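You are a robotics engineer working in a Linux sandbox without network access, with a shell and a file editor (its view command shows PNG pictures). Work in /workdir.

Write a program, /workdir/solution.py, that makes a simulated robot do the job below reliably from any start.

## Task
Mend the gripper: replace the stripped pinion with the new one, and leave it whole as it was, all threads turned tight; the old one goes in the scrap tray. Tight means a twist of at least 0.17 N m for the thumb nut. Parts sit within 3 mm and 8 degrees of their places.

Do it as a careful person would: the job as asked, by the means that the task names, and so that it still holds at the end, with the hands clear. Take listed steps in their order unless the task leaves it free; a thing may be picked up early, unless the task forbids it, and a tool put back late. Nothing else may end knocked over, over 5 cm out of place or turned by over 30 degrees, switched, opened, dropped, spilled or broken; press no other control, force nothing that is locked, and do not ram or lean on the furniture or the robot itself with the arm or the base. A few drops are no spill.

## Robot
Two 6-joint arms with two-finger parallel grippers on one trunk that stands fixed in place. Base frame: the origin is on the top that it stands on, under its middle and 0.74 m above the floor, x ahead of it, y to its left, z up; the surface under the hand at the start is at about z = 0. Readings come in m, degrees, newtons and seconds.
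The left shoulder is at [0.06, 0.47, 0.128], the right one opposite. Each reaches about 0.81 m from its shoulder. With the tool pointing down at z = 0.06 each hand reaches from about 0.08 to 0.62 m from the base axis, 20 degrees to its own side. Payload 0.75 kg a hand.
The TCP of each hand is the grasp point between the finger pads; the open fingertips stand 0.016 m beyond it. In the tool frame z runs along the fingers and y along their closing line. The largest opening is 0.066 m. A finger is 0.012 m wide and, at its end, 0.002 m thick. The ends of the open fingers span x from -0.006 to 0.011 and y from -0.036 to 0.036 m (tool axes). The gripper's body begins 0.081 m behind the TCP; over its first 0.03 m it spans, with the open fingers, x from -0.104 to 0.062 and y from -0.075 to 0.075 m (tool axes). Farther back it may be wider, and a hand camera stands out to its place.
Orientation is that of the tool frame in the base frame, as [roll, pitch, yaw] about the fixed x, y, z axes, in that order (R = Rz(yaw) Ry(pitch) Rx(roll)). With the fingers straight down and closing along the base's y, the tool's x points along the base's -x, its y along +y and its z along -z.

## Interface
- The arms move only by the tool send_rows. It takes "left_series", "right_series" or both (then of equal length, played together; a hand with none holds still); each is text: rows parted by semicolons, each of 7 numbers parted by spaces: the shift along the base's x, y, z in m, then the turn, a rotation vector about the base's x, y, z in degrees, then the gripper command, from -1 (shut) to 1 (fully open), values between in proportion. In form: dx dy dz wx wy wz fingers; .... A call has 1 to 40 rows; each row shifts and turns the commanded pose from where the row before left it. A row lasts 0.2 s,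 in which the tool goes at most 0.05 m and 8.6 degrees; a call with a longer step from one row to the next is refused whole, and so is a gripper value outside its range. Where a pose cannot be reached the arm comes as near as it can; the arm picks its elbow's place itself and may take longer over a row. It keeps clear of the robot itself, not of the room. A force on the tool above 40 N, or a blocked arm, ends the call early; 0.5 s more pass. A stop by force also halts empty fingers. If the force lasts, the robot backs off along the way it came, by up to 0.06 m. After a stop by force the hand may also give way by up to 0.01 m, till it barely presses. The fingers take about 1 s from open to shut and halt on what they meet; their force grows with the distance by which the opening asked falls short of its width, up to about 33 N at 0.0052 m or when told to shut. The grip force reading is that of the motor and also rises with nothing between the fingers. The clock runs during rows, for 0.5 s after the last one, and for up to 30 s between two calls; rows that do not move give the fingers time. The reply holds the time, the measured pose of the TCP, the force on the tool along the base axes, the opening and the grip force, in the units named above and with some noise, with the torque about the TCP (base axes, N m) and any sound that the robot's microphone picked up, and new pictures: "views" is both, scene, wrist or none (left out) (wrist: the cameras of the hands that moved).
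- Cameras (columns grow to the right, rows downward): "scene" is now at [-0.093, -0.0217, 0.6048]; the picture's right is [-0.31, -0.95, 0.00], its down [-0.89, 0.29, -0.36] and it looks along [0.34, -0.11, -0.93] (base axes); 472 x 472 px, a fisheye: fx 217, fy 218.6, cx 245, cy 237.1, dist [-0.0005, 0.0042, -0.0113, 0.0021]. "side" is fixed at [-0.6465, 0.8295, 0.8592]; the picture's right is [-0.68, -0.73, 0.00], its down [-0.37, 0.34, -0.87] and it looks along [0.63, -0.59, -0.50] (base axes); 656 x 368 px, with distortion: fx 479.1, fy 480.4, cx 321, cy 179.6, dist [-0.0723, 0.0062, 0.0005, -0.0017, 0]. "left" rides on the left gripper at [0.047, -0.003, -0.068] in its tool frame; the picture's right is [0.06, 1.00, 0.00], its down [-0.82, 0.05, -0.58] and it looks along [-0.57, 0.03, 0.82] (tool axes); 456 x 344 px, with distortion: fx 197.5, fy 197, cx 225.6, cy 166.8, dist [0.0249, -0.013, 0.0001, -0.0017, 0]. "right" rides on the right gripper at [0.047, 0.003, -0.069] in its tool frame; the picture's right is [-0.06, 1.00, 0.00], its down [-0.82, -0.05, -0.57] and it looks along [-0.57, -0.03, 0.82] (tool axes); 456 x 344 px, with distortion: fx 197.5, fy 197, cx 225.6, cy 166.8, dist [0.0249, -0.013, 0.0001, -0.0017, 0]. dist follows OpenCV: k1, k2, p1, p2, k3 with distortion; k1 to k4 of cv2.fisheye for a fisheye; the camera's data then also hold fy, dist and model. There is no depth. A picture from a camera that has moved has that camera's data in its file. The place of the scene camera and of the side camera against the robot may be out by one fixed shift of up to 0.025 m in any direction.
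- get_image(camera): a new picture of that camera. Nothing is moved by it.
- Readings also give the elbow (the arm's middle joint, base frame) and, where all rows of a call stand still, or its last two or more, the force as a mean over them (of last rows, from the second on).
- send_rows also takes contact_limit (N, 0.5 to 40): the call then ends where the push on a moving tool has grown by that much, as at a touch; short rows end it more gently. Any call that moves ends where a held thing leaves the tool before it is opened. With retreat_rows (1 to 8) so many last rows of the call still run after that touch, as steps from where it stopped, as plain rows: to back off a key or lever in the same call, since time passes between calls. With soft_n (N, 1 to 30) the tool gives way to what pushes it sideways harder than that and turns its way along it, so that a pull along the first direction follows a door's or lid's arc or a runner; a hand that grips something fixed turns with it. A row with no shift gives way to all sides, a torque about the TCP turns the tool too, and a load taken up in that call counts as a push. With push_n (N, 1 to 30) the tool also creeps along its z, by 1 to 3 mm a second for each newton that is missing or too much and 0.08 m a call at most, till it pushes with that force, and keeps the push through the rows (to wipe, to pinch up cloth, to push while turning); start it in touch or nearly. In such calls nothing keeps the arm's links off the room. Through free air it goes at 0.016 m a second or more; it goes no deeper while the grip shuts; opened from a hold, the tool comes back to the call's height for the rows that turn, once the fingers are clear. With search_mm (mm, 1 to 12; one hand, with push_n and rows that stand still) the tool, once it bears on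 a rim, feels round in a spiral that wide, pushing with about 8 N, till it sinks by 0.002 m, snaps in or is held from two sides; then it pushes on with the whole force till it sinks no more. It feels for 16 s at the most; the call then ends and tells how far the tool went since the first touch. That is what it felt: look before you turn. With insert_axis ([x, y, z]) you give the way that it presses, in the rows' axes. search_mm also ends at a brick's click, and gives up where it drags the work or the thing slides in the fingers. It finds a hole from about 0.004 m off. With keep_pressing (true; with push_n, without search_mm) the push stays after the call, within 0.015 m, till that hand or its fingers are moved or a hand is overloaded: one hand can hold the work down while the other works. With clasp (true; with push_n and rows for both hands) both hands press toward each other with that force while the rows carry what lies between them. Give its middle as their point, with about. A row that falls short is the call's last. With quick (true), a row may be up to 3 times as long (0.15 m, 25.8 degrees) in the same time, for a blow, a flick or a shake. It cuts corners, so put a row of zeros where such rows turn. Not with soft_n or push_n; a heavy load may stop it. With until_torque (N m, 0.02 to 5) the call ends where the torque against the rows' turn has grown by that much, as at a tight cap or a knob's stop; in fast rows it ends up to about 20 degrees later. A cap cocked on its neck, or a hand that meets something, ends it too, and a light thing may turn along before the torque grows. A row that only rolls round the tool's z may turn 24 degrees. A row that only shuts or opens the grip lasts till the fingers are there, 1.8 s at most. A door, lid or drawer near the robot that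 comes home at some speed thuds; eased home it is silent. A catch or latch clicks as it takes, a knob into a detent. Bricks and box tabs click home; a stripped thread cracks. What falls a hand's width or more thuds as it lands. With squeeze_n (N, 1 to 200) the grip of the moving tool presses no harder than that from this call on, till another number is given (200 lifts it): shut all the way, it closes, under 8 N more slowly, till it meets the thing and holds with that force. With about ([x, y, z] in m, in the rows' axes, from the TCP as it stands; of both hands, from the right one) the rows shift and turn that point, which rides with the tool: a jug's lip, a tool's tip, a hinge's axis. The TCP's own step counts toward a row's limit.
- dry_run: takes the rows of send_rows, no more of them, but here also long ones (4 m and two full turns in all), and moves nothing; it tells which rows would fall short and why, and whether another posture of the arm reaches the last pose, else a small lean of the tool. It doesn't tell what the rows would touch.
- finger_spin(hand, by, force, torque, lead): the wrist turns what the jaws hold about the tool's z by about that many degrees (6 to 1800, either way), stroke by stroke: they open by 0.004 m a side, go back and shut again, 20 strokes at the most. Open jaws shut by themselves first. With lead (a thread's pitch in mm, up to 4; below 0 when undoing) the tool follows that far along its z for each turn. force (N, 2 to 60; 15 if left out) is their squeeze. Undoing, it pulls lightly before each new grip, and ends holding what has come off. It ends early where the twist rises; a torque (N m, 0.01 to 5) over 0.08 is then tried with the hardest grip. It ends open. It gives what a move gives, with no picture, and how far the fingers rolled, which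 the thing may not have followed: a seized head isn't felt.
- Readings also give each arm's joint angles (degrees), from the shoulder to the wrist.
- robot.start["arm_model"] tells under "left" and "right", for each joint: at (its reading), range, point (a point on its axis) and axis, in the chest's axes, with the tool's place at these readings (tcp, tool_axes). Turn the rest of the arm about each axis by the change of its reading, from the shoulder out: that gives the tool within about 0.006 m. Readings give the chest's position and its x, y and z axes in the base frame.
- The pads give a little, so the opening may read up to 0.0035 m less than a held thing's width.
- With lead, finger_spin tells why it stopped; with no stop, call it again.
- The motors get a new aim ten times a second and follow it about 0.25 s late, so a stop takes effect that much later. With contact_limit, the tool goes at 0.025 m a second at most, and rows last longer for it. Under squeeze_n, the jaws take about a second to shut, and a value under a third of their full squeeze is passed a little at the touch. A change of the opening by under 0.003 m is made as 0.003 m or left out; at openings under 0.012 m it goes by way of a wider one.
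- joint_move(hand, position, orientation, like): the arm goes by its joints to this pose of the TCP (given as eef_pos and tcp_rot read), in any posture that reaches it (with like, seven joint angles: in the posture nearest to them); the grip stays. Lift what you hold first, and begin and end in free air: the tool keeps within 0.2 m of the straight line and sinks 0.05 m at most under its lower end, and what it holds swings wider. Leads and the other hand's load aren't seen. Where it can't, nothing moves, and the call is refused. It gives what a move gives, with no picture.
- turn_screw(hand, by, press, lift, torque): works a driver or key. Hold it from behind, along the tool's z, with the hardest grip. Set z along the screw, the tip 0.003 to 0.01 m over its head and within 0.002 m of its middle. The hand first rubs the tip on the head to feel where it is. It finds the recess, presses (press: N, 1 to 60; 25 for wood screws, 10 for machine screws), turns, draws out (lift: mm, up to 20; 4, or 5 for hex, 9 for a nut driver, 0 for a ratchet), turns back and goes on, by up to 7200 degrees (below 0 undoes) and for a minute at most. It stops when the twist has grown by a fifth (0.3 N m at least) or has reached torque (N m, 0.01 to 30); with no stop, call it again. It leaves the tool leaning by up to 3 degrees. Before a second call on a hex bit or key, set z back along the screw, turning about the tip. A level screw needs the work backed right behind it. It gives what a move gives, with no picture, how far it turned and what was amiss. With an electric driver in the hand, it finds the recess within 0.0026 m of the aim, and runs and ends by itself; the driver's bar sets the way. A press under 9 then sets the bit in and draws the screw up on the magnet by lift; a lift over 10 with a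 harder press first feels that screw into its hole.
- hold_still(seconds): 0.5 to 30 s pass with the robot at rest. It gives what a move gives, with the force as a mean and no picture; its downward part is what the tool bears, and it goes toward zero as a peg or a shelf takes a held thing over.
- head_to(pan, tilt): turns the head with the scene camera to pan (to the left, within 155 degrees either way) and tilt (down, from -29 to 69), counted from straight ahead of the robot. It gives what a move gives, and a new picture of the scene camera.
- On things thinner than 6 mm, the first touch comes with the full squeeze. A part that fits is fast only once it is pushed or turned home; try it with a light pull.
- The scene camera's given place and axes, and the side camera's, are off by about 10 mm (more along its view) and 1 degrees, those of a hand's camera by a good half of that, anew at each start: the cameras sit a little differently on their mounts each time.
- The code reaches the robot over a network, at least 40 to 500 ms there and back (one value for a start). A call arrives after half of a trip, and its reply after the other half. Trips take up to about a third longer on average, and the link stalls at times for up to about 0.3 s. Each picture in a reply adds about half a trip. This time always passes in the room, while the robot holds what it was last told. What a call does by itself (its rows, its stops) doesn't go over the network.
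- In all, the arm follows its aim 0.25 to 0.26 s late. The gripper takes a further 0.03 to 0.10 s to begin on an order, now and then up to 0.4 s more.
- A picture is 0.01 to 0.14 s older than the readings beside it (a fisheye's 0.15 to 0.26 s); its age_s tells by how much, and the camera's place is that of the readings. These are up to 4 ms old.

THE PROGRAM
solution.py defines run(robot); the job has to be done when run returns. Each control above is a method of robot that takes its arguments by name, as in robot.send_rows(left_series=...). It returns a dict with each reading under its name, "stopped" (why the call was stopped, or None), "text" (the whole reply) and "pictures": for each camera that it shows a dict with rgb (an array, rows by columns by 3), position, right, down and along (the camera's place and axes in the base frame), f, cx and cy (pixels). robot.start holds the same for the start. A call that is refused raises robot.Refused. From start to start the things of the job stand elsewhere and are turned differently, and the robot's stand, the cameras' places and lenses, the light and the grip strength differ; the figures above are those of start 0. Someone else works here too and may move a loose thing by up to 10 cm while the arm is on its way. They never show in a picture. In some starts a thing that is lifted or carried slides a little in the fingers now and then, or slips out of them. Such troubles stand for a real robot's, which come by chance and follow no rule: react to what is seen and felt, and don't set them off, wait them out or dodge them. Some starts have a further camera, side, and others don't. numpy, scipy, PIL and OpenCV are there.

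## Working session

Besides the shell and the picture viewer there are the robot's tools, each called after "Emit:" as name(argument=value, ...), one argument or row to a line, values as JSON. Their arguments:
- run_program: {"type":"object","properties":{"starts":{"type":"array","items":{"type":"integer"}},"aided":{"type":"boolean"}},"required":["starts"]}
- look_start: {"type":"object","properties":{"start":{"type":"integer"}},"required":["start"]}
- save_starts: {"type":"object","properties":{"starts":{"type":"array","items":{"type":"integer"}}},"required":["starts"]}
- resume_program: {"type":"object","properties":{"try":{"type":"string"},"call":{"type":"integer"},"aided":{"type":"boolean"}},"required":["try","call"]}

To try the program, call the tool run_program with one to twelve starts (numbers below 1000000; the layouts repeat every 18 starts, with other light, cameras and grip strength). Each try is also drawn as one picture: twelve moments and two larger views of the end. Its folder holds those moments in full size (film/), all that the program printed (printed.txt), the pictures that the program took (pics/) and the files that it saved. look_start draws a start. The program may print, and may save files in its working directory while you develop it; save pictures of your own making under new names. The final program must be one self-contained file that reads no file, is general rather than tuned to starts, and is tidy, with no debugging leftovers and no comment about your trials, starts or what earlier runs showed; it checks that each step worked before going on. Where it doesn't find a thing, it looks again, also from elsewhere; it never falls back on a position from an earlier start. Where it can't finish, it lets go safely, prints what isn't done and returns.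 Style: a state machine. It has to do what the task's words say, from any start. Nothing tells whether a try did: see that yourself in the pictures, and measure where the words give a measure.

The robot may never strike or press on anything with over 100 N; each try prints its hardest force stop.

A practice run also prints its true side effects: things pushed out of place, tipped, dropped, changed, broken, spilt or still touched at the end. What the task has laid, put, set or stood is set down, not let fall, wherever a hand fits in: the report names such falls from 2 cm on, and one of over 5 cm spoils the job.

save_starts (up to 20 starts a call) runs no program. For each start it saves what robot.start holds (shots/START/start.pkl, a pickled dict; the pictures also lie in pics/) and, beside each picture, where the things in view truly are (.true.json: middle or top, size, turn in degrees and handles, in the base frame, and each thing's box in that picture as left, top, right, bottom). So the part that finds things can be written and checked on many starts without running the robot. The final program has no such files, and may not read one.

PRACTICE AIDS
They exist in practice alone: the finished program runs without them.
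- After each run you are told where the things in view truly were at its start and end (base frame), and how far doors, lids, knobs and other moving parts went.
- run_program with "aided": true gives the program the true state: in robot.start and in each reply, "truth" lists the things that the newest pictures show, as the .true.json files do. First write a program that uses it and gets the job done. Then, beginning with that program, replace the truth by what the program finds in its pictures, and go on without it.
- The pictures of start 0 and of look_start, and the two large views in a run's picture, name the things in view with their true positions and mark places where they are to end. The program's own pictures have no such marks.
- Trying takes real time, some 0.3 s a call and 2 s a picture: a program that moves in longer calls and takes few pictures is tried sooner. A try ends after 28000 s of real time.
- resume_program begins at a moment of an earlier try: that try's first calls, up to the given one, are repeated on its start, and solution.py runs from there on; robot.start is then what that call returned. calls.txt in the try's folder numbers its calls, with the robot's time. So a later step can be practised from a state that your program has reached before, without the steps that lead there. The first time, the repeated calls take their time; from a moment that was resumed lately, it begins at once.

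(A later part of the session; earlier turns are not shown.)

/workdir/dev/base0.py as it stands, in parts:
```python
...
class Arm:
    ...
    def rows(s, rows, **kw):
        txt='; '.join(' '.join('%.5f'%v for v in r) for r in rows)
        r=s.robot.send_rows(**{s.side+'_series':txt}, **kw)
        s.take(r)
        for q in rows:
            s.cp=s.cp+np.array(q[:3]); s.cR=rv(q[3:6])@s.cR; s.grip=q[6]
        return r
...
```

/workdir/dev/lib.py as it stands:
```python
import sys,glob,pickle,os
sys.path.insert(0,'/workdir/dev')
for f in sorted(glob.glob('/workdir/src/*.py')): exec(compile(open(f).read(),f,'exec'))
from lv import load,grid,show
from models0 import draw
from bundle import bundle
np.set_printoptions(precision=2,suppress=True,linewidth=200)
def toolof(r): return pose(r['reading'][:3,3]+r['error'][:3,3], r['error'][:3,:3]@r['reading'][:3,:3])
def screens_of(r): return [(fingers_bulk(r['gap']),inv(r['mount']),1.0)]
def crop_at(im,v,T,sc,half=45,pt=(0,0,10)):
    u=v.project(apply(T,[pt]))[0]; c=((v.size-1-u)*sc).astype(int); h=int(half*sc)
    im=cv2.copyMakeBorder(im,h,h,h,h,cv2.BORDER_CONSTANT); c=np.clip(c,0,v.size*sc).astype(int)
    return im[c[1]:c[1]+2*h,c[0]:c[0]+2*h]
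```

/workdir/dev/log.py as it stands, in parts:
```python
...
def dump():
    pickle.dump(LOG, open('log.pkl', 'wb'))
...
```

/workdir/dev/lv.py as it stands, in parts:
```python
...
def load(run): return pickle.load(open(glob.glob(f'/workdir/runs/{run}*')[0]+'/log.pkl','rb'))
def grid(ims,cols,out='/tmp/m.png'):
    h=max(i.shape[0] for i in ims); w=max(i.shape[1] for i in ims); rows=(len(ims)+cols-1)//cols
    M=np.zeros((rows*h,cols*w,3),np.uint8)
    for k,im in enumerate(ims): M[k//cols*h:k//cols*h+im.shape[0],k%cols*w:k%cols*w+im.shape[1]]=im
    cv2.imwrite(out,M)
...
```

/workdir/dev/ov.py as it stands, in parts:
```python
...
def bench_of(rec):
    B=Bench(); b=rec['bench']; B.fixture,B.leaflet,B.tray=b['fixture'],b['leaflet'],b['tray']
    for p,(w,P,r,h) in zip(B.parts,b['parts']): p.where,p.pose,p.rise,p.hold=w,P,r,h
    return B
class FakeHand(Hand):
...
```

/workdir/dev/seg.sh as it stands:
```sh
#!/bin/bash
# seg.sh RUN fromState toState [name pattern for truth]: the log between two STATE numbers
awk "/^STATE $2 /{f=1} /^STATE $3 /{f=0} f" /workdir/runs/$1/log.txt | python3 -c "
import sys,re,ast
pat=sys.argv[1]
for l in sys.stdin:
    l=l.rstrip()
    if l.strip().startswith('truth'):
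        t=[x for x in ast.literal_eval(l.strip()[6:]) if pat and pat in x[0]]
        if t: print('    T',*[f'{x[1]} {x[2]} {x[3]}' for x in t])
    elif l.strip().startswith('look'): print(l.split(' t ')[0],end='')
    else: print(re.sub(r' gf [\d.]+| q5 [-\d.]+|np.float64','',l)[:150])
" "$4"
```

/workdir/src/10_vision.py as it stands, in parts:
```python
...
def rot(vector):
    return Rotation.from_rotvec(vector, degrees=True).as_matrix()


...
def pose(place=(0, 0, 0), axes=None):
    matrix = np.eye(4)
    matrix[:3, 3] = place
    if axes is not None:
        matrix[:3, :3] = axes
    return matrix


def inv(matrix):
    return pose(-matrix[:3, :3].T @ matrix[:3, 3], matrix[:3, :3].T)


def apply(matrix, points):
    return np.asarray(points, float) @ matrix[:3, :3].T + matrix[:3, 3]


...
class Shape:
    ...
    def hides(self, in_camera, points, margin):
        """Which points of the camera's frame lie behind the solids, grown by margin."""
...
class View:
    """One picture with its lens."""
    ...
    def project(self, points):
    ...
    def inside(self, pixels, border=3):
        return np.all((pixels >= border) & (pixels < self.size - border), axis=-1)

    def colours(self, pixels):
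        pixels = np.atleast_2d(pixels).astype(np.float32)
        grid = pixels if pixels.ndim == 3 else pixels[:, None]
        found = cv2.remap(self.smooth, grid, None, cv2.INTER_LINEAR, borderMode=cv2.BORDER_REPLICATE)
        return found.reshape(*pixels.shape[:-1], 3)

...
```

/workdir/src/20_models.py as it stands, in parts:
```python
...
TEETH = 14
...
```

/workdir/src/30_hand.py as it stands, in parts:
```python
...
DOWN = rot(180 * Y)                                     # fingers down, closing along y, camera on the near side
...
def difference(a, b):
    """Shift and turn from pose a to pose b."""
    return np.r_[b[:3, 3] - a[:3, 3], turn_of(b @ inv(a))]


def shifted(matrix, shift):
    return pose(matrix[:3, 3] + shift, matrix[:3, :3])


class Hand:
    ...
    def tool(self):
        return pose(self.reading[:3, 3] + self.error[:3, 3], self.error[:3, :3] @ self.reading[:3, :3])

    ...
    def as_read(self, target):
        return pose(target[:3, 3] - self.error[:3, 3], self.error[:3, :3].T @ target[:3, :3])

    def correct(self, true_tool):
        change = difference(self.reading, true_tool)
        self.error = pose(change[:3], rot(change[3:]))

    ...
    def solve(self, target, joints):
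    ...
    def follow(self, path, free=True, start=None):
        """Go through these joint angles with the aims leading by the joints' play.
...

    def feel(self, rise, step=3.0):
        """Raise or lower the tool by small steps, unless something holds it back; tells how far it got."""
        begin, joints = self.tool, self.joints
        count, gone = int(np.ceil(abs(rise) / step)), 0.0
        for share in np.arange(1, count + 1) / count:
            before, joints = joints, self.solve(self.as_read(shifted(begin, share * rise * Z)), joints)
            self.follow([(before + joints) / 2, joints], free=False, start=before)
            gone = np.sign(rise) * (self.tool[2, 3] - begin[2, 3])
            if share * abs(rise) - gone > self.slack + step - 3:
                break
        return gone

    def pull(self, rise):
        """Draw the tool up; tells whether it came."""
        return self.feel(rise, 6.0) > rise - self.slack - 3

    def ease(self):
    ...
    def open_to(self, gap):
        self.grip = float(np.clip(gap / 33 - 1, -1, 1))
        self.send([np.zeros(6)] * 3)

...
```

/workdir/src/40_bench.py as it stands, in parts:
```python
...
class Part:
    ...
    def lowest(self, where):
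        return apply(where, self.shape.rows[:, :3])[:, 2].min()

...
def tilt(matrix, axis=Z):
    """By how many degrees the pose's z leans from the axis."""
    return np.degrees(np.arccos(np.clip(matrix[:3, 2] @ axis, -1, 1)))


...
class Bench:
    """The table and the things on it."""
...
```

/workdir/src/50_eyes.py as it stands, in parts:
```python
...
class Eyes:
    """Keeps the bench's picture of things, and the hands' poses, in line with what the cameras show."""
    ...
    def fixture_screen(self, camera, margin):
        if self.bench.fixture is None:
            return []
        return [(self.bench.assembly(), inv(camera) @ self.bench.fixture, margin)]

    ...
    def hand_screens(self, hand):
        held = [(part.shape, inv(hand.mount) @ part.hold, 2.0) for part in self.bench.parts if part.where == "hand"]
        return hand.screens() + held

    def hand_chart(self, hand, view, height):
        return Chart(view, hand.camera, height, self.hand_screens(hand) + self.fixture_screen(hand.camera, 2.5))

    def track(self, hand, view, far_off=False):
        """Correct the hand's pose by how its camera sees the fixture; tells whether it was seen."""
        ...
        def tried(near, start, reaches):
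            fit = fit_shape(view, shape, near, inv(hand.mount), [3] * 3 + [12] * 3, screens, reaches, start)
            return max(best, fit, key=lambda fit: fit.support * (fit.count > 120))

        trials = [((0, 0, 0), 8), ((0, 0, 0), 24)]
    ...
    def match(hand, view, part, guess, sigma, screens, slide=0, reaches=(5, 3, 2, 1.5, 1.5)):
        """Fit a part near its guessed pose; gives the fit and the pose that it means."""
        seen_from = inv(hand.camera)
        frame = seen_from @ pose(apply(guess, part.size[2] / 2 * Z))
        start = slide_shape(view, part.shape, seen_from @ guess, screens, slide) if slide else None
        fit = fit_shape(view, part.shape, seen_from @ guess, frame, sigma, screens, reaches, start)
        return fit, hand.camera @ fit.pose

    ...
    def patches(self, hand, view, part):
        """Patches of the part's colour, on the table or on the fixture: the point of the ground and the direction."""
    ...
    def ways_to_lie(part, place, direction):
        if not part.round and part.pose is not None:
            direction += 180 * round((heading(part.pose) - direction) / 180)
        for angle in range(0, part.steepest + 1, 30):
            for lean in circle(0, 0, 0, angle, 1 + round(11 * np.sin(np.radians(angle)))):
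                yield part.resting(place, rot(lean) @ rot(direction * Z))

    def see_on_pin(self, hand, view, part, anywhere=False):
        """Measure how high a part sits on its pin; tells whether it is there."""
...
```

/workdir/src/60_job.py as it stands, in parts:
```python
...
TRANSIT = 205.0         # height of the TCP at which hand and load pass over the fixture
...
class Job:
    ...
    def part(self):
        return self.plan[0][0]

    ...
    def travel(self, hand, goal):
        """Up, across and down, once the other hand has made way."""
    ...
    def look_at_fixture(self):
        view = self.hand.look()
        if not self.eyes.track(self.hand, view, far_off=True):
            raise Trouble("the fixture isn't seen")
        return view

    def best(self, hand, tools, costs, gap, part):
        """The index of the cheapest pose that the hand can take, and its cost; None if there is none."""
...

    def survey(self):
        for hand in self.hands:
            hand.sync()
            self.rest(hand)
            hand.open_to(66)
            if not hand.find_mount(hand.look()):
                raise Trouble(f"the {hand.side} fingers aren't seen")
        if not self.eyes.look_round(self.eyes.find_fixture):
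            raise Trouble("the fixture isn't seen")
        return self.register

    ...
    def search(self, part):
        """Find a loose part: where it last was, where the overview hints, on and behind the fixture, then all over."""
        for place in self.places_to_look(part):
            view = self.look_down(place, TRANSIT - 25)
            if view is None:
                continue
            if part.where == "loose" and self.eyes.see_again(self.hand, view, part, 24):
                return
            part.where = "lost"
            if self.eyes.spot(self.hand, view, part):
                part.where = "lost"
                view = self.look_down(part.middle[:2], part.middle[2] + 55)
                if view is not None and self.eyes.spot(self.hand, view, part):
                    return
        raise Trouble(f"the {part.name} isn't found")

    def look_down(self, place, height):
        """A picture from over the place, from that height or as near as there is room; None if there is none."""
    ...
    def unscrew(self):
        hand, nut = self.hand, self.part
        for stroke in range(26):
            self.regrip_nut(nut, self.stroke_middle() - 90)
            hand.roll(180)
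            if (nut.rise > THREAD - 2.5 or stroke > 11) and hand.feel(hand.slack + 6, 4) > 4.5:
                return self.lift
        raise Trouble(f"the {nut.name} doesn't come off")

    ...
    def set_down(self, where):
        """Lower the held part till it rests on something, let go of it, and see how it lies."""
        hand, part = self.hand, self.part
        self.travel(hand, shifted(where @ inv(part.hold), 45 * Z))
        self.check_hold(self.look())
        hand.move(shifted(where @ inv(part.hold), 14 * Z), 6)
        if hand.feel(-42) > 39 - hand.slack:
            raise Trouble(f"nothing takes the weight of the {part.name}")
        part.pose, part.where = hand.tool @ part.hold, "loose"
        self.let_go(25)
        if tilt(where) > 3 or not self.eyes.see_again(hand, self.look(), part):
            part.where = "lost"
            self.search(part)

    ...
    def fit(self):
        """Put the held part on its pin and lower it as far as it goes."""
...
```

```bash
cd /workdir; cat > dev/p1.py <<'E'
import re,sys,glob
import numpy as np
pat=re.compile(r't ([\d.]+) (\w) p \[(.*?)\] r \[(.*?)\] gap ([\d.]+) gf \S+ F \[(.*?)\]')
for f in sorted(glob.glob('/workdir/runs/%s*/log.txt'%sys.argv[1])):
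    st=None; rows=[]
    for l in open(f):
        if l.startswith('STATE'):
            if st=='unscrew' and l.split()[2]=='lift':
                r=rows[-6:]; print(f[-16:-8],' '.join('%.1f(%.0f,%.0f)'%(x[0][2]-r[0][0][2],x[2][1],x[2][2]) for x in r))
            st=l.split()[2]; rows=[]
        m=pat.search(l)
        if m: rows.append((np.array(m[3].split(),float),float(m[5]),np.array(m[6].split(','),float)))
E
python3 dev/p1.py 019
cat > dev/p2.py <<'E'
import re,sys,glob
import numpy as np
pat=re.compile(r't ([\d.]+) (\w) p \[(.*?)\] r \[(.*?)\] gap ([\d.]+) gf \S+ F \[(.*?)\]')
for f in sorted(glob.glob('/workdir/runs/%s*/log.txt'%sys.argv[1])):
    st=None; rows=[]; last=None
    for l in open(f):
        if l.startswith('STATE'):
            if st=='lift' and 'new pinion' in name:
                r=rows; print(f[-16:-8],r[0][3],r[0][0][:2],' '.join('%.1f(%.0f,%.0f)'%(x[0][2]-r[0][0][2],x[2][1],x[2][2]) for x in r))
            st=l.split()[2]; name=l; rows=rows[-1:]
        m=pat.search(l)
        if m: rows.append((np.array(m[3].split(),float),float(m[5]),np.array(m[6].split(','),float),m[2]))
E
python3 dev/p2.py 019
```

```text
start112 0.0(2,0) 0.5(7,3) 3.3(-10,-7) 8.2(-12,-7) 11.7(-14,-7) 16.2(-16,-8)
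start112 0.0(-2,1) 0.8(-8,0) 7.5(-12,-6) 14.6(6,1) 15.0(-1,-5) 15.3(11,-1)
start113 0.0(19,8) 0.5(7,3) 6.0(-11,-5) 9.5(-15,-8) 13.0(-17,-8) 14.2(-16,-9)
start113 0.0(12,5) 1.5(-0,0) 8.1(-13,-8) 9.7(2,-3) 13.6(-6,-8) 16.1(-5,-9)
start115 0.0(-13,-1) 0.4(11,2) 3.7(-1,-2) 5.6(-13,-7) 8.2(-14,-8) 13.5(-13,-6)
start115 0.0(-3,-1) 0.3(-6,0) 7.5(-14,-8) 8.7(-3,-4) 10.4(-6,-8) 14.1(-6,-9)
start116 0.0(-7,-0) 0.9(-2,-0) 8.5(-13,-7) 13.4(-14,-6) 15.2(-12,-8) 17.1(-12,-7)
start116 0.0(-3,0) 0.3(-5,-0) 4.5(10,1) 9.7(-7,-8) 11.6(-1,-8) 15.2(-1,-7)
start117 0.0(18,6) 0.8(-6,-0) 4.7(-15,-7) 7.8(-16,-8) 9.5(-17,-8) 17.7(-26,-9)
start117 0.0(-3,0) 0.1(-5,-0) 1.9(-10,-8) 5.9(15,2) 9.0(-5,-9) 15.3(-7,-9)
start118 0.0(4,-0) 0.8(-3,-2) 3.3(-0,-9) 7.2(-1,-10) 10.7(-1,-9) 14.6(-2,-9)
start118 0.0(-0,-1) 0.1(2,-1) 3.0(2,-9) 6.6(-2,-10) 8.2(-0,-10) 12.2(-2,-9)
start119 0.0(-4,0) 0.7(-11,-1) 4.5(-14,-8) 8.8(-14,-9) 12.1(-16,-9) 17.1(-19,-9)
start119 0.0(0,1) 0.9(3,1) 5.6(-13,-8) 7.4(-9,-9) 11.7(-8,-8) 14.4(3,-4)
start121 0.0(-16,-1) 0.7(-9,-5) 7.1(-9,-7) 11.8(-6,-8) 12.7(-2,-8) 15.9(-4,-9)
start121 0.0(-4,0) 0.3(6,2) 1.9(-0,-9) 4.9(-0,-9) 8.9(0,-9) 11.7(-0,-9)
start122 0.0(2,2) 0.6(-7,-1) 2.9(3,-8) 4.7(-1,-10) 6.2(-1,-10) 9.6(-0,-10)
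start122 0.0(-2,0) 0.3(4,1) 3.6(-2,-10) 5.3(1,-8) 7.7(-0,-9) 11.0(-1,-9)
start123 0.0(7,2) 0.5(4,1) 2.5(1,-9) 5.1(2,-9) 7.9(2,-9) 11.5(2,-9)
start123 0.0(-1,-0) 0.2(7,6) 3.1(2,-7) 5.6(0,-9) 9.2(1,-8) 11.1(1,-9)
start112 l [238.1 218. ] 0.0(5,-0) 4.1(-3,-8) 8.6(0,-10) 27.1(-1,-4)
start113 r [235.4   1.5] 0.0(1,4) 2.9(-4,-8) 5.0(-1,-8) 18.3(13,-0)
start114 r [288.4  12.6] 0.0(5,1) 3.5(2,-9) 8.9(1,-8) 26.1(13,-1)
start115 l [ 93.4 223.2] 0.0(8,-1) 4.1(1,-9) 9.2(1,-11) 28.0(3,-5)
start116 l [212.6 322.1] 0.0(-0,11) 3.1(-0,-11) 6.7(-0,-10) 24.5(4,-4)
start117 l [232.8 177.3] 0.0(2,1) 4.2(2,-10) 8.2(1,-11) 26.2(-0,-4)
start118 l [137.  240.6] 0.0(-4,0) 4.9(-1,-10) 9.0(-1,-12) 28.6(3,-6)
start119 l [ 95.6 178.9] 0.0(-2,0) 4.0(2,-12) 9.0(1,-12) 27.1(2,-6)
start121 l [277.7 193.3] 0.0(3,1) 4.9(1,-10) 9.4(1,-9) 29.0(-5,-2)
start122 l [170.5 262.6] 0.0(2,2) 4.7(-2,-11) 8.5(-2,-10) 27.2(1,-4)
start123 l [227.3 224.1] 0.0(-1,3) 4.9(-4,-8) 8.9(-1,-11) 27.5(-8,-2)
```

```bash
cd /workdir; for s in 100 103 107; do grep -n "^STATE.* fit new" runs/017_start$s/log.txt; done; n=$(grep "^STATE.* fit new" runs/017_start103/log.txt | head -1 | cut -d' ' -f2); dev/seg.sh 017_start103 $n $((n+1)) | grep "^    t " | tail -32;  n=$(grep "^STATE.* fit new" runs/017_start107/log.txt | head -1 | cut -d' ' -f2); dev/seg.sh 017_start107 $n $((n+1)) | grep "^    t " | tail -22
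```

```text
649:STATE 30 fit new pinion seat t 879.3 calls 447
661:STATE 30 fit new pinion seat t 929.0 calls 459
    t 932.0 l p [278.2 195.6 139.4] r [ 1.  -2.1 -1.2] gap 16.6 F [-1.0, 2.5, -2.3] tw 0.02
    t 934.3 l p [279.1 195.5 206.3] r [ 0.9 -1.8 -1.6] gap 16.6 F [-0.2, 2.2, -3.5] tw 0.03
    t 936.8 l p [230.3  74.5 200.1] r [ 0.8 -0.6 21.7] gap 16.6 F [0.9, -2.6, -0.4] tw 0.01
    t 939.1 l p [192.9 -20.9 203.7] r [-0.2  0.8 41.2] gap 16.6 F [-4.2, 18.4, -10.6] tw -0.02
    t 940.9 l p [189.7 -23.1 190. ] r [-0.5  0.  41.2] gap 16.6 F [4.0, -10.7, 2.6] tw 0.04
    t 944.5 l p [189.5 -20.9 157.5] r [-0.4  0.8 40.8] gap 16.6 F [2.9, -12.2, 2.0] tw 0.01
    t 947.2 l p [190.7 -21.3 145.2] r [-0.2  0.7 41.5] gap 16.6 F [-4.3, 17.7, -7.2] tw -0.02
    t 950.3 l p [189.5 -22.4 144.6] r [-0.5  0.8 40.9] gap 16.6 F [-3.2, 9.9, -4.6] tw -0.02
    t 953.1 l p [191.1 -22.1 143.2] r [-0.3  0.8 40.8] gap 16.6 F [2.6, -13.6, 4.9] tw 0.01
    t 955.8 l p [190.5 -20.8 146. ] r [-0.3  0.8 41.2] gap 16.6 F [-3.4, 10.5, -5.4] tw -0.00
    t 958.5 l p [190.2 -22.6 144.5] r [-0.3  0.8 40.7] gap 16.6 F [0.9, -2.9, 0.5] tw 0.01
    t 961.3 l p [190.1 -22.1 144.1] r [-0.5  0.8 41. ] gap 16.6 F [2.9, -14.1, 5.5] tw -0.02
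    t 963.0 l p [190.4 -21.7 142.3] r [-0.4  0.7 41.1] gap 16.6 F [0.0, -0.1, 1.9] tw 0.02
    t 964.7 l p [190.6 -22.  137.3] r [-0.6  0.7 41. ] gap 16.6 F [2.6, -8.5, 5.5] tw 0.02
    t 966.5 l p [190.6 -21.9 134.9] r [-0.4  0.6 41.3] gap 16.6 F [-0.7, 2.4, 3.1] tw -0.04
    t 968.2 l p [190.5 -21.5 130.5] r [-0.3  0.7 41.3] gap 16.6 F [1.5, -6.5, 5.9] tw -0.03
    t 970.0 l p [190.6 -22.  129.4] r [-0.4  0.7 41.4] gap 16.6 F [1.0, -4.2, 5.9] tw 0.02
    t 971.7 l p [190.5 -22.  126.4] r [-0.4  0.7 41.4] gap 16.6 F [0.1, -2.6, 7.3] tw -0.05
    t 973.4 l p [190.5 -22.2 124.6] r [-0.4  0.7 41.4] gap 16.6 F [0.0, -3.5, 7.0] tw -0.03
    t 975.2 l p [190.3 -22.1 121.1] r [-0.5  0.8 41.4] gap 16.6 F [0.1, -2.4, 6.4] tw -0.03
    t 976.9 l p [190.4 -21.9 117.1] r [-0.5  0.8 41.3] gap 16.6 F [0.5, -5.6, 6.2] tw -0.07
    t 978.6 l p [189.9 -21.8 113.7] r [-0.6  0.8 41.3] gap 16.6 F [0.1, -6.8, 6.6] tw -0.03
    t 980.4 l p [190.1 -21.8 112. ] r [-0.5  0.8 41.3] gap 16.6 F [1.3, -3.8, 6.0] tw -0.03
    t 982.1 l p [190.1 -22.  108.5] r [-0.5  0.8 41.3] gap 16.6 F [0.9, -1.6, 6.0] tw -0.07
    t 983.8 l p [190.4 -22.2 106.1] r [-0.5  0.8 41.3] gap 16.6 F [0.2, -3.0, 7.2] tw -0.05
    t 985.5 l p [190.1 -22.1 102.6] r [-0.6  0.8 41.3] gap 16.6 F [2.6, -6.9, 6.9] tw -0.09
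    t 987.3 l p [190.1 -22.  101.1] r [-0.6  0.9 41.3] gap 16.6 F [0.4, -2.6, 7.6] tw -0.04
    t 989.0 l p [190.2 -21.9  99.4] r [-0.6  0.9 41.3] gap 16.6 F [0.9, -3.5, 8.0] tw -0.03
    t 990.7 l p [190.2 -22.3  98.9] r [-0.8  0.8 41.3] gap 16.6 F [1.8, -8.0, 16.8] tw -0.03
    t 2226.7 l p [403.  319.2 207. ] r [-0.2 -0.4 -0.1] gap 66.0 F [-3.5, 1.6, -4.5] tw -0.02
    t 2228.9 l p [349.4 239.2 206.4] r [-0.5 -0.6  0.2] gap 66.0 F [4.2, -2.9, 0.9] tw -0.02
    t 2231.2 l p [294.6 160.8 203.3] r [0.8 0.5 0.1] gap 66.0 F [-0.8, 3.6, -3.9] tw -0.03
    t 2233.0 l p [295.3 160.5 180.8] r [-0.5 -0.2 -0.2] gap 66.0 F [0.9, -1.2, -1.9] tw -0.00
    t 2234.2 l p [295.4 160.5 180.9] r [-0.5 -0.2 -0.2] gap 66.0 F [1.4, -0.8, -0.5] tw -0.00
    t 2236.8 l p [295.4 160.5 204.4] r [-0.2 -0.2  0.1] gap 66.0 F [1.9, -0.2, -0.9] tw -0.04
    t 2239.2 l p [184.3 160.3 208.6] r [-0.8 -0.3 -0.4] gap 66.0 F [-2.1, 7.7, -6.0] tw -0.04
    t 2241.0 l p [185.5 158.5 176.8] r [0.6 0.2 0.3] gap 66.0 F [0.3, -3.6, 0.2] tw 0.02
    t 2242.2 l p [185.4 158.5 176.7] r [0.6 0.2 0.3] gap 66.0 F [2.2, -4.8, 2.0] tw -0.00
    t 2245.3 l p [193.1 164.8 206.6] r [0.8 2.8 0. ] gap 66.0 F [-2.6, 4.2, -4.0] tw -0.00
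    t 2247.5 l p [134.1 242.8 209.4] r [-0.5  1.1  0.1] gap 66.0 F [-0.9, -2.6, 2.5] tw 0.02
    t 2249.7 l p [ 74.5 318.9 206.6] r [-0.5  0.1  0.2] gap 66.0 F [0.2, -1.2, 3.8] tw -0.04
    t 2251.6 l p [ 75.  318.8 176.1] r [ 1.2 -0.1 -0.4] gap 66.0 F [0.4, -6.2, 3.7] tw 0.01
    t 2252.8 l p [ 75.  318.8 176. ] r [ 1.1 -0.1 -0.4] gap 66.0 F [0.4, -5.4, 2.7] tw -0.01
    t 2254.9 l p [ 75.3 322.  206.4] r [ 0.1 -0.1 -0.3] gap 66.0 F [-1.9, 3.7, -4.7] tw 0.05
    t 2257.2 l p [175.5 322.4 202.9] r [-1.4 -3.5 20.1] gap 66.0 F [3.9, -1.8, -1.2] tw -0.02
    t 2259.4 l p [275.9 329.4 204.2] r [-7.6 -6.9 40.1] gap 66.0 F [-4.4, 4.3, -9.7] tw -0.05
    t 2262.3 l p [279.6 325.1 113.1] r [-7.2 -7.3 40.1] gap 66.0 F [2.4, -3.5, -1.8] tw -0.04
    t 2263.9 l p [280.3 325.6 113.1] r [-7.4 -7.1 40.2] gap 66.0 F [7.5, -6.5, 2.3] tw -0.03
    t 2268.5 l p [276.3 327.7 208. ] r [-8.1 -7.5 40.2] gap 66.0 F [-6.0, 4.0, -6.5] tw 0.00
    t 2269.3 l p [276.3 327.6 208. ] r [-8.1 -7.5 40.2] gap 66.0 F [0.3, -0.7, 4.8] tw 0.06
    t 2271.9 l p [248.9 430.  276.3] r [0.1 0.5 0.1] gap 66.0 F [-4.5, 2.3, -3.4] tw -0.04
```

```bash
cd /workdir; cat > dev/p3.py <<'E'
import re,sys,glob
import numpy as np
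pat=re.compile(r'track  (\w+) \[\(\(?([\d.]+)\)?, (\d+)\).*err \[(.*?)\] \[(.*?)\]')
R=[]
for f in sorted(glob.glob('/workdir/runs/01[79]*/log.txt')):
    side=None;st=None
    for l in open(f):
        if l.startswith('STATE'): st=l.split()[2]
        if l.startswith('  look'): side=l.split()[2]; n=l.split()[1]
        m=pat.search(l)
        if m: R.append((f[14:26],n,side,st,m[1]=='True',float(m[2]),int(m[3]),np.linalg.norm(np.array(m[4].split(),float)),np.linalg.norm(np.array(m[5].split(),float))))
ok=[r for r in R if r[4]]
print(len(R),len(ok))
c=np.array([r[6] for r in ok]); print(np.percentile(c,[0,.5,1,2,5,10,50]))
for side in('right','left'):
    a=np.array([r[7:] for r in ok if r[2]==side and r[3]!='register']); print(side,np.percentile(a,[50,90,99,100],axis=0).round(1).T)
for r in ok:
    if r[6]<260 or r[8]>8: print(r[:7],round(r[7],1),round(r[8],1))
print('fail',[(r[0][-3:],r[1],r[3],r[5],r[6]) for r in R if not r[4] and r[3] not in('pick_up','carry','register') and not r[0].endswith('114')][:30])
E
python3 dev/p3.py
```

```text
2046 1935
[122.   146.01 167.   274.68 460.   545.   754.  ]
right [[ 2.3  5.2  7.7 18.6]
 [ 2.8  5.2  5.7 13.6]]
left [[ 7.8 11.1 15.7 28.5]
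 [ 3.8  4.1  5.1  6.4]]
('017_start101', '6', 'left', 'register', True, 0.91, 158) 10.0 4.7
('017_start101', '73', 'left', 'pick_up', True, 0.5, 167) 11.3 3.9
('017_start106', '111', 'right', 'pick_up', True, 0.71, 152) 10.1 4.8
('017_start107', '43', 'right', 'park', True, 0.71, 244) 4.1 4.7
('017_start107', '68', 'left', 'pick_up', True, 0.99, 171) 5.6 1.7
('017_start107', '73', 'left', 'pick_up', True, 0.8, 196) 4.2 3.4
('017_start107', '76', 'left', 'pick_up', True, 0.91, 158) 3.2 3.6
('017_start107', '104', 'left', 'pick_up', True, 0.99, 132) 9.2 4.1
('017_start107', '110', 'left', 'pick_up', True, 0.94, 167) 10.5 5.0
('017_start107', '125', 'left', 'pick_up', True, 0.92, 163) 5.8 1.4
('017_start107', '139', 'left', 'pick_up', True, 0.92, 151) 6.2 1.7
('017_start107', '158', 'left', 'pick_up', True, 0.86, 218) 3.1 1.5
('017_start107', '174', 'left', 'pick_up', True, 0.94, 128) 11.5 2.6
('017_start109', '127', 'right', 'pick_up', True, 0.72, 147) 7.3 4.8
('017_start110', '6', 'right', 'register', True, 0.71, 137) 6.8 3.6
('017_start110', '69', 'left', 'pick_up', True, 0.76, 243) 9.4 1.6
('017_start110', '70', 'right', 'pick_up', True, 0.81, 232) 7.7 4.9
('017_start110', '71', 'left', 'pick_up', True, 0.75, 227) 21.0 4.1
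('017_start111', '6', 'right', 'register', True, 0.85, 236) 2.8 2.1
('017_start111', '44', 'right', 'park', True, 0.86, 191) 1.5 1.7
('017_start111', '82', 'left', 'pick_up', True, 0.92, 229) 10.9 3.4
('017_start111', '84', 'left', 'pick_up', True, 0.7, 184) 6.6 3.1
('017_start111', '120', 'right', 'pick_up', True, 0.88, 122) 0.9 1.6
('019_start113', '6', 'left', 'register', True, 1.0, 165) 1.1 5.0
('019_start113', '7', 'left', 'register', True, 0.52, 127) 11.0 7.1
('019_start113', '11', 'right', 'register', True, 0.82, 201) 5.7 2.8
('019_start113', '12', 'right', 'pick_up', True, 0.75, 224) 4.1 1.9
('019_start114', '9', 'right', 'pick_up', True, 0.64, 141) 7.2 4.7
('019_start114', '12', 'right', 'carry', True, 0.93, 138) 18.6 13.6
('019_start114', '21', 'left', 'pick_up', True, 0.99, 128) 6.1 3.9
('019_start114', '33', 'left', 'pick_up', True, 0.9, 144) 14.5 5.1
('019_start116', '39', 'left', 'carry', True, 0.85, 257) 7.3 3.8
('019_start119', '30', 'left', 'carry', True, 0.86, 250) 14.9 5.0
('019_start119', '91', 'left', 'carry', True, 0.85, 162) 9.3 4.4
('019_start119', '92', 'left', 'carry', True, 0.74, 196) 13.1 5.3
('019_start119', '101', 'left', 'carry', True, 0.8, 147) 28.5 6.4
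('019_start120', '7', 'left', 'register', True, 0.97, 128) 6.3 2.2
('019_start120', '15', 'left', 'register', True, 1.0, 170) 9.3 2.2
('019_start123', '77', 'left', 'carry', True, 0.45, 189) 8.7 1.8
fail [('101', '26', 'park', 0.86, 60), ('101', '27', 'park', 0.89, 42), ('101', '62', 'park', 0.75, 42), ('101', '63', 'park', 0.87, 27), ('102', '23', 'park', 0.7, 76), ('102', '24', 'park', 0.53, 64), ('106', '23', 'park', 0.49, 46), ('106', '24', 'park', 0.91, 48), ('108', '63', 'scrap', 0.67, 112), ('108', '64', 'scrap', 0.75, 46), ('108', '65', 'scrap', 0.69, 18), ('109', '23', 'park', 0.86, 48), ('109', '24', 'park', 0.83, 20), ('109', '43', 'park', 0.82, 33), ('109', '44', 'park', 0.87, 26), ('111', '24', 'park', 0.86, 113), ('111', '25', 'park', 0.89, 91), ('111', '43', 'park', 0.82, 100)]
```

```bash
cd /workdir; cat > dev/ds.py <<'E'
"""dataset of looks with the truth for each part"""
exec(open('/workdir/dev/ov.py').read().split("if __name__")[0])
TN={'far thumb nut':'thumb nut','near thumb nut':'thumb nut','bridge plate':'bridge plate','bush':'brass bush','stripped pinion':'stripped pinion','new pinion':'new pinion'}
NAMES=[p.name for p in Bench().parts]
def truths(r,name):
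    return [(1000*np.array(t['centre']),t.get('tilt')) for t in r.get('truth') or [] if t['name']==TN[name] and 'centre' in t]
def setup(r):
    B=bench_of(r); E=Eyes(None,B); h=FakeHand(r); v=View(r['picture'])
    if 'tool' in r: h.correct(r['tool'])
    return B,E,h,v
E
cat > dev/v1.py <<'E'
exec(open('/workdir/dev/ds.py').read())
ims=[]
for run in sorted(glob.glob('/workdir/runs/019_*')):
    L=load(os.path.basename(run)); 
    for i,r in enumerate(L):
        if r['side']=='scene' or not r['tag'].startswith('drop') or sys.argv[1] not in r['tag']: continue
        if not(i>0 and L[i-1]['side']=='scene' or (i>1 and L[i-2]['side']=='scene' and L[i-1]['tag']==r['tag'])): continue
        B,E,h,v=setup(r); ts=truths(r,r['tag'][5:])
        if not ts: continue
        c,t=min(ts,key=lambda t:np.linalg.norm(t[0][:2]-h.tool[:2,3]))
        u=v.project(apply(inv(h.camera),[c]))[0]; sc=2; hh=45
        im=cv2.copyMakeBorder(v.rgb[...,::-1],hh,hh,hh,hh,0)[int(u[1]):int(u[1])+2*hh,int(u[0]):int(u[0])+2*hh]
        if im.shape[:2]!=(2*hh,2*hh): continue
        im=cv2.resize(im[::-1,::-1],None,fx=sc,fy=sc,interpolation=cv2.INTER_CUBIC)
        cv2.putText(im,'%s %d t%d'%(run[-3:],r['n'],t),(2,12),0,.4,(0,255,255),1); ims.append(im)
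grid(ims[:54],9)
E
python3 dev/v1.py pinion
```

```text
(no output)
```

View /tmp/m.png

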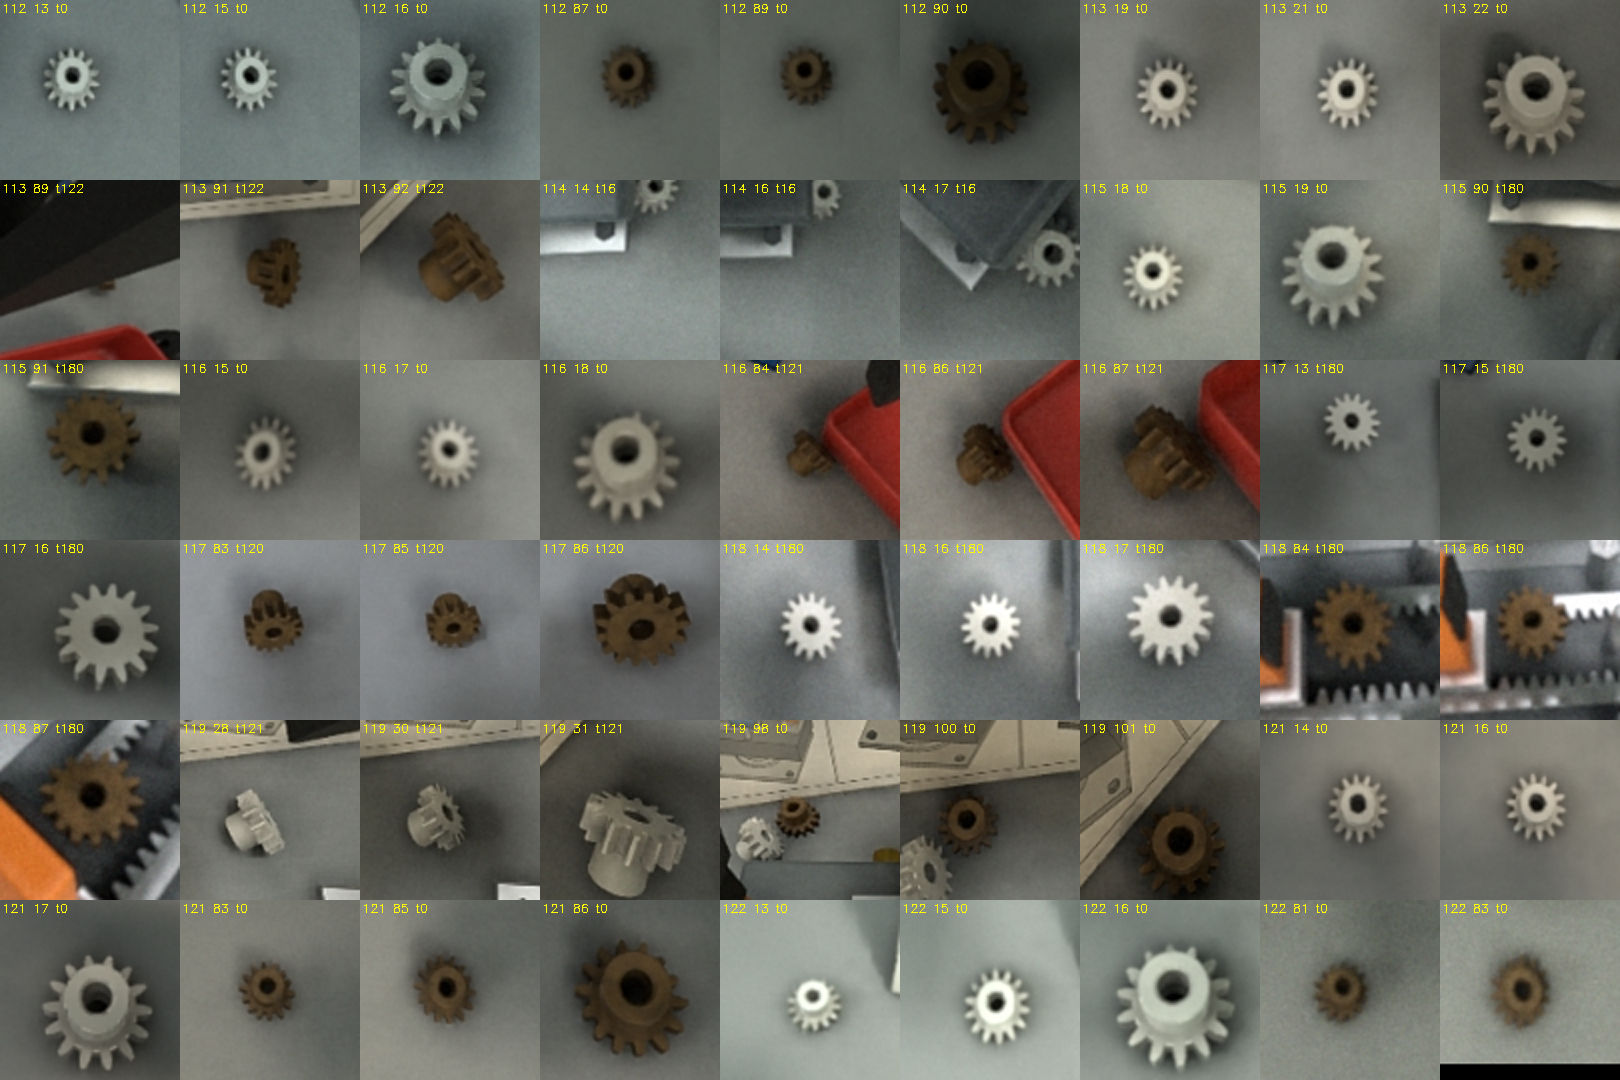

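```bash
cd /workdir; cat > dev/c1.py <<'E'
"""c1.py shard: collect spot candidates with features"""
exec(open('/workdir/dev/ds.py').read())
import time
def silhouette(view, shape, in_camera, screens):
    middle = apply(in_camera, shape.rows[:, :3].mean(axis=0))
    spots = view.project(apply(in_camera, shape.rows[:, :3]))
    pixels = np.stack(np.meshgrid(*np.linspace(spots.min(axis=0) - 8, spots.max(axis=0) + 8, 40).T), axis=-1).reshape(-1, 2)
    pixels = pixels[view.inside(pixels)]
    if len(pixels)<10: return None
    rays = view.rays(pixels) * np.linalg.norm(middle)
    free = ~np.any([screen.hides(where, rays, margin) for screen, where, margin in screens], axis=0)
    inner, outer, band = (shape.hides(in_camera, 2 * rays, margin) & free for margin in (-0.6, 1.5, 5))
    tone = np.log(view.colours(pixels) + 8)
    return tone[inner], tone[band & ~outer], free.mean()
def collect(r,k):
    B,E,h,v=setup(r); part=B.parts[k]; part.where='lost'
    screens = E.hand_screens(h) + E.fixture_screen(h.camera, 1.5)
    grey=E.hand_chart(h,v,0).grey
    sigma=(8,8,10,12,12,3); out=[]
    for pi,(place,direction) in enumerate(E.patches(h,v,part)):
        rough=[]
        for guess in E.ways_to_lie(part,place,direction):
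            for spin in ((0,9,-9) if part.spins==TEETH and abs(guess[2,2])>.99 else (0,)):
                rough.append((*E.match(h,v,part,guess@pose(axes=rot(spin*Z)),sigma,screens,6,(4,2)),tilt(guess)))
        rough.sort(key=lambda p:-p[0].support*(p[0].count>30))
        for ri,(rf,guess,t0) in enumerate(rough):
            if ri>=8 and t0>1: continue
            for spin in ((0,9,-9) if part.spins==TEETH else (0,)):
                f,P=E.match(h,v,part,guess@pose(axes=rot(spin*Z)),sigma,screens)
                if f.count<30 or f.support<.3: continue
                s=silhouette(v,part.shape,f.pose,screens)
                if s is None or len(s[0])<10 or len(s[1])<10: continue
                out.append(dict(patch=pi,place=place,ri=ri,t0=t0,rs=rf.support,rc=rf.count,support=f.support,count=f.count,P=P,inner=(s[0]-grey).astype(np.float16),band=(s[1]-grey).astype(np.float16),free=s[2],low=part.lowest(P)))
    return dict(n=r['n'],k=k,tag=r['tag'],cands=out,cam=h.camera,tool=h.tool,truth=truths(r,part.name),fixture=B.fixture)
shard=int(sys.argv[1]); rng=np.random.default_rng(shard); R=[]
for run in sorted(glob.glob('/workdir/runs/019_*'))[shard::2]:
    L=load(os.path.basename(run)); prev=None; n=0
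    for i,r in enumerate(L):
        if r['side']=='scene' or not r['bench'] or r['bench']['fixture'] is None: continue
        if any(p[0]=='hand' for p in r['bench']['parts']): continue
        if run.endswith('114') and i>11: break
        if r['tag'].startswith('drop'): k=NAMES.index(r['tag'][5:])
        elif r['tag']=='register' and any(f[0]=='spot' for f in r['fits']): k=5
        else: continue
        ks=[k]
        if toolof(r)[2,3]>150: ks.append(int(rng.choice([j for j in (0,2,3,4,5) if NAMES[j][-3:]!=NAMES[k][-3:] or k>3 and j!=k])))
        for kk in ks:
            t=time.time(); d=collect(r,kk); d['run']=run[-3:]; d['main']=kk==k; R.append(d); print(run[-3:],i,kk,len(d['cands']),'%.1f'%(time.time()-t),flush=True)
    pickle.dump(R,open('/workdir/dev/cands%d.pkl'%shard,'wb'))
E
export OPENBLAS_NUM_THREADS=1; (python3 dev/c1.py 0 > /tmp/c0.txt 2>&1 &) ; (python3 dev/c1.py 1 > /tmp/c1.txt 2>&1 &); sleep 60; tail -n 12 /tmp/c0.txt /tmp/c1.txt
```

```text
==> /tmp/c0.txt <==
112 36 3 0 0.2
112 37 0 12 3.2
112 60 1 9 1.5
112 60 2 0 0.2
112 62 1 14 1.6
112 62 2 0 0.2
112 63 1 9 2.4
112 69 2 27 1.3
112 69 0 7 2.8
112 71 2 28 1.4
112 71 0 12 2.7
112 72 2 13 1.2

==> /tmp/c1.txt <==
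113 6 5 21 8.3
113 6 2 0 0.2
113 7 5 12 10.6
113 8 5 59 19.1
113 8 3 31 3.4
113 9 5 45 16.8
```

```bash
cd /workdir; python3 - <<'E'
import re
def sub(f,a,b):
    s=open(f).read(); assert s.count(a)==1,(f,a,s.count(a)); open(f,'w').write(s.replace(a,b))
H='src/30_hand.py'; J='src/60_job.py'; Y='src/50_eyes.py'
sub(H,'''    def feel(self, rise, step=3.0):
        """Raise or lower the tool by small steps, unless something holds it back; tells how far it got."""
        begin, joints = self.tool, self.joints
        count, gone = int(np.ceil(abs(rise) / step)), 0.0
        for share in np.arange(1, count + 1) / count:
            before, joints = joints, self.solve(self.as_read(shifted(begin, share * rise * Z)), joints)
            self.follow([(before + joints) / 2, joints], free=False, start=before)
            gone = np.sign(rise) * (self.tool[2, 3] - begin[2, 3])
            if share * abs(rise) - gone > self.slack + step - 3:
                break
        return gone

    def pull(self, rise):
        """Draw the tool up; tells whether it came."""
        return self.feel(rise, 6.0) > rise - self.slack - 3
''','''    def feel(self, rise, step=3.0, force=15.0):
        """Raise or lower the tool by small steps till something holds it back; tells whether it went all the way."""
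        begin, joints, count = self.tool, self.joints, int(np.ceil(abs(rise) / step))
        for share in np.arange(1, count + 1) / count:
            before, joints = joints, self.solve(self.as_read(shifted(begin, share * rise * Z)), joints)
            self.follow([(before + joints) / 2, joints], free=False, start=before)
            lag = np.sign(rise) * (begin[2, 3] + share * rise - self.tool[2, 3])
            against = -np.sign(rise) * self.reply[self.side + "_wrist_force"][2]
            if lag > self.slack + step - 3 or (lag > 3 and against > force):
                return False
        return True

    def pull(self, rise):
        """Draw the tool up; tells whether it came."""
        return self.feel(rise, 6.0, 21.0)
''')
sub(J,"and hand.feel(hand.slack + 6, 4) > 4.5:","and hand.feel(12, 4):")
sub(J,"if hand.feel(-42) > 39 - hand.slack:","if hand.feel(-42):")
sub(J,'''        if not self.eyes.track(self.hand, view, far_off=True):
            raise''','''        if not self.eyes.track(self.hand, view, far_off=True):
            self.hand.error = np.eye(4)
            raise''')
sub(J,'''    def survey(self):
        for hand''','''    def survey(self):
        self.bench.fixture = None
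        for hand''')
sub(J,'''            part.where = "lost"
            self.travel(self.hand, self.bench.fixture @ pose((part.seat[0, 3], 0, TRANSIT - 25), DOWN))
            self.hand.open_to(66)
            view = self.look_at_fixture()
            if self.eyes.see_on_pin(self.hand, view, part, anywhere=True):
                part.where = "seat"
            else:
                part.pose = self.bench.fixture @ part.seat
''','''            self.travel(self.hands[0], self.bench.fixture @ pose((part.seat[0, 3], 0, TRANSIT - 25), DOWN))
            self.hand.open_to(66)
            if self.eyes.see_on_pin(self.hand, self.look_at_fixture(), part, anywhere=True):
                part.where = "seat"
            else:
                part.where, part.pose = "lost", self.bench.fixture @ part.seat
''')
sub(Y,'''            return max(best, fit, key=lambda fit: fit.support * (fit.count > 120))
''','''            error = difference(hand.reading, self.bench.fixture @ inv(fit.pose) @ inv(hand.mount))
            return fit if fit.support > best.support and fit.count > 280 and np.linalg.norm(error[3:]) < 11 else best
''')
E
sleep 420; tail -n 2 /tmp/c0.txt /tmp/c1.txt
```

```text
==> /tmp/c0.txt <==
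118 77 0 58 7.5
118 78 3 41 2.9

==> /tmp/c1.txt <==
117 16 5 23 7.9
117 34 0 32 6.8
```

```bash
cd /workdir; sleep 500; tail -n 2 /tmp/c0.txt /tmp/c1.txt; pgrep -f c1.py
```

```text
==> /tmp/c0.txt <==
122 34 5 41 21.3
122 36 0 44 7.9

==> /tmp/c1.txt <==
119 91 4 18 3.0
119 92 3 8 0.6
5517
5519
```

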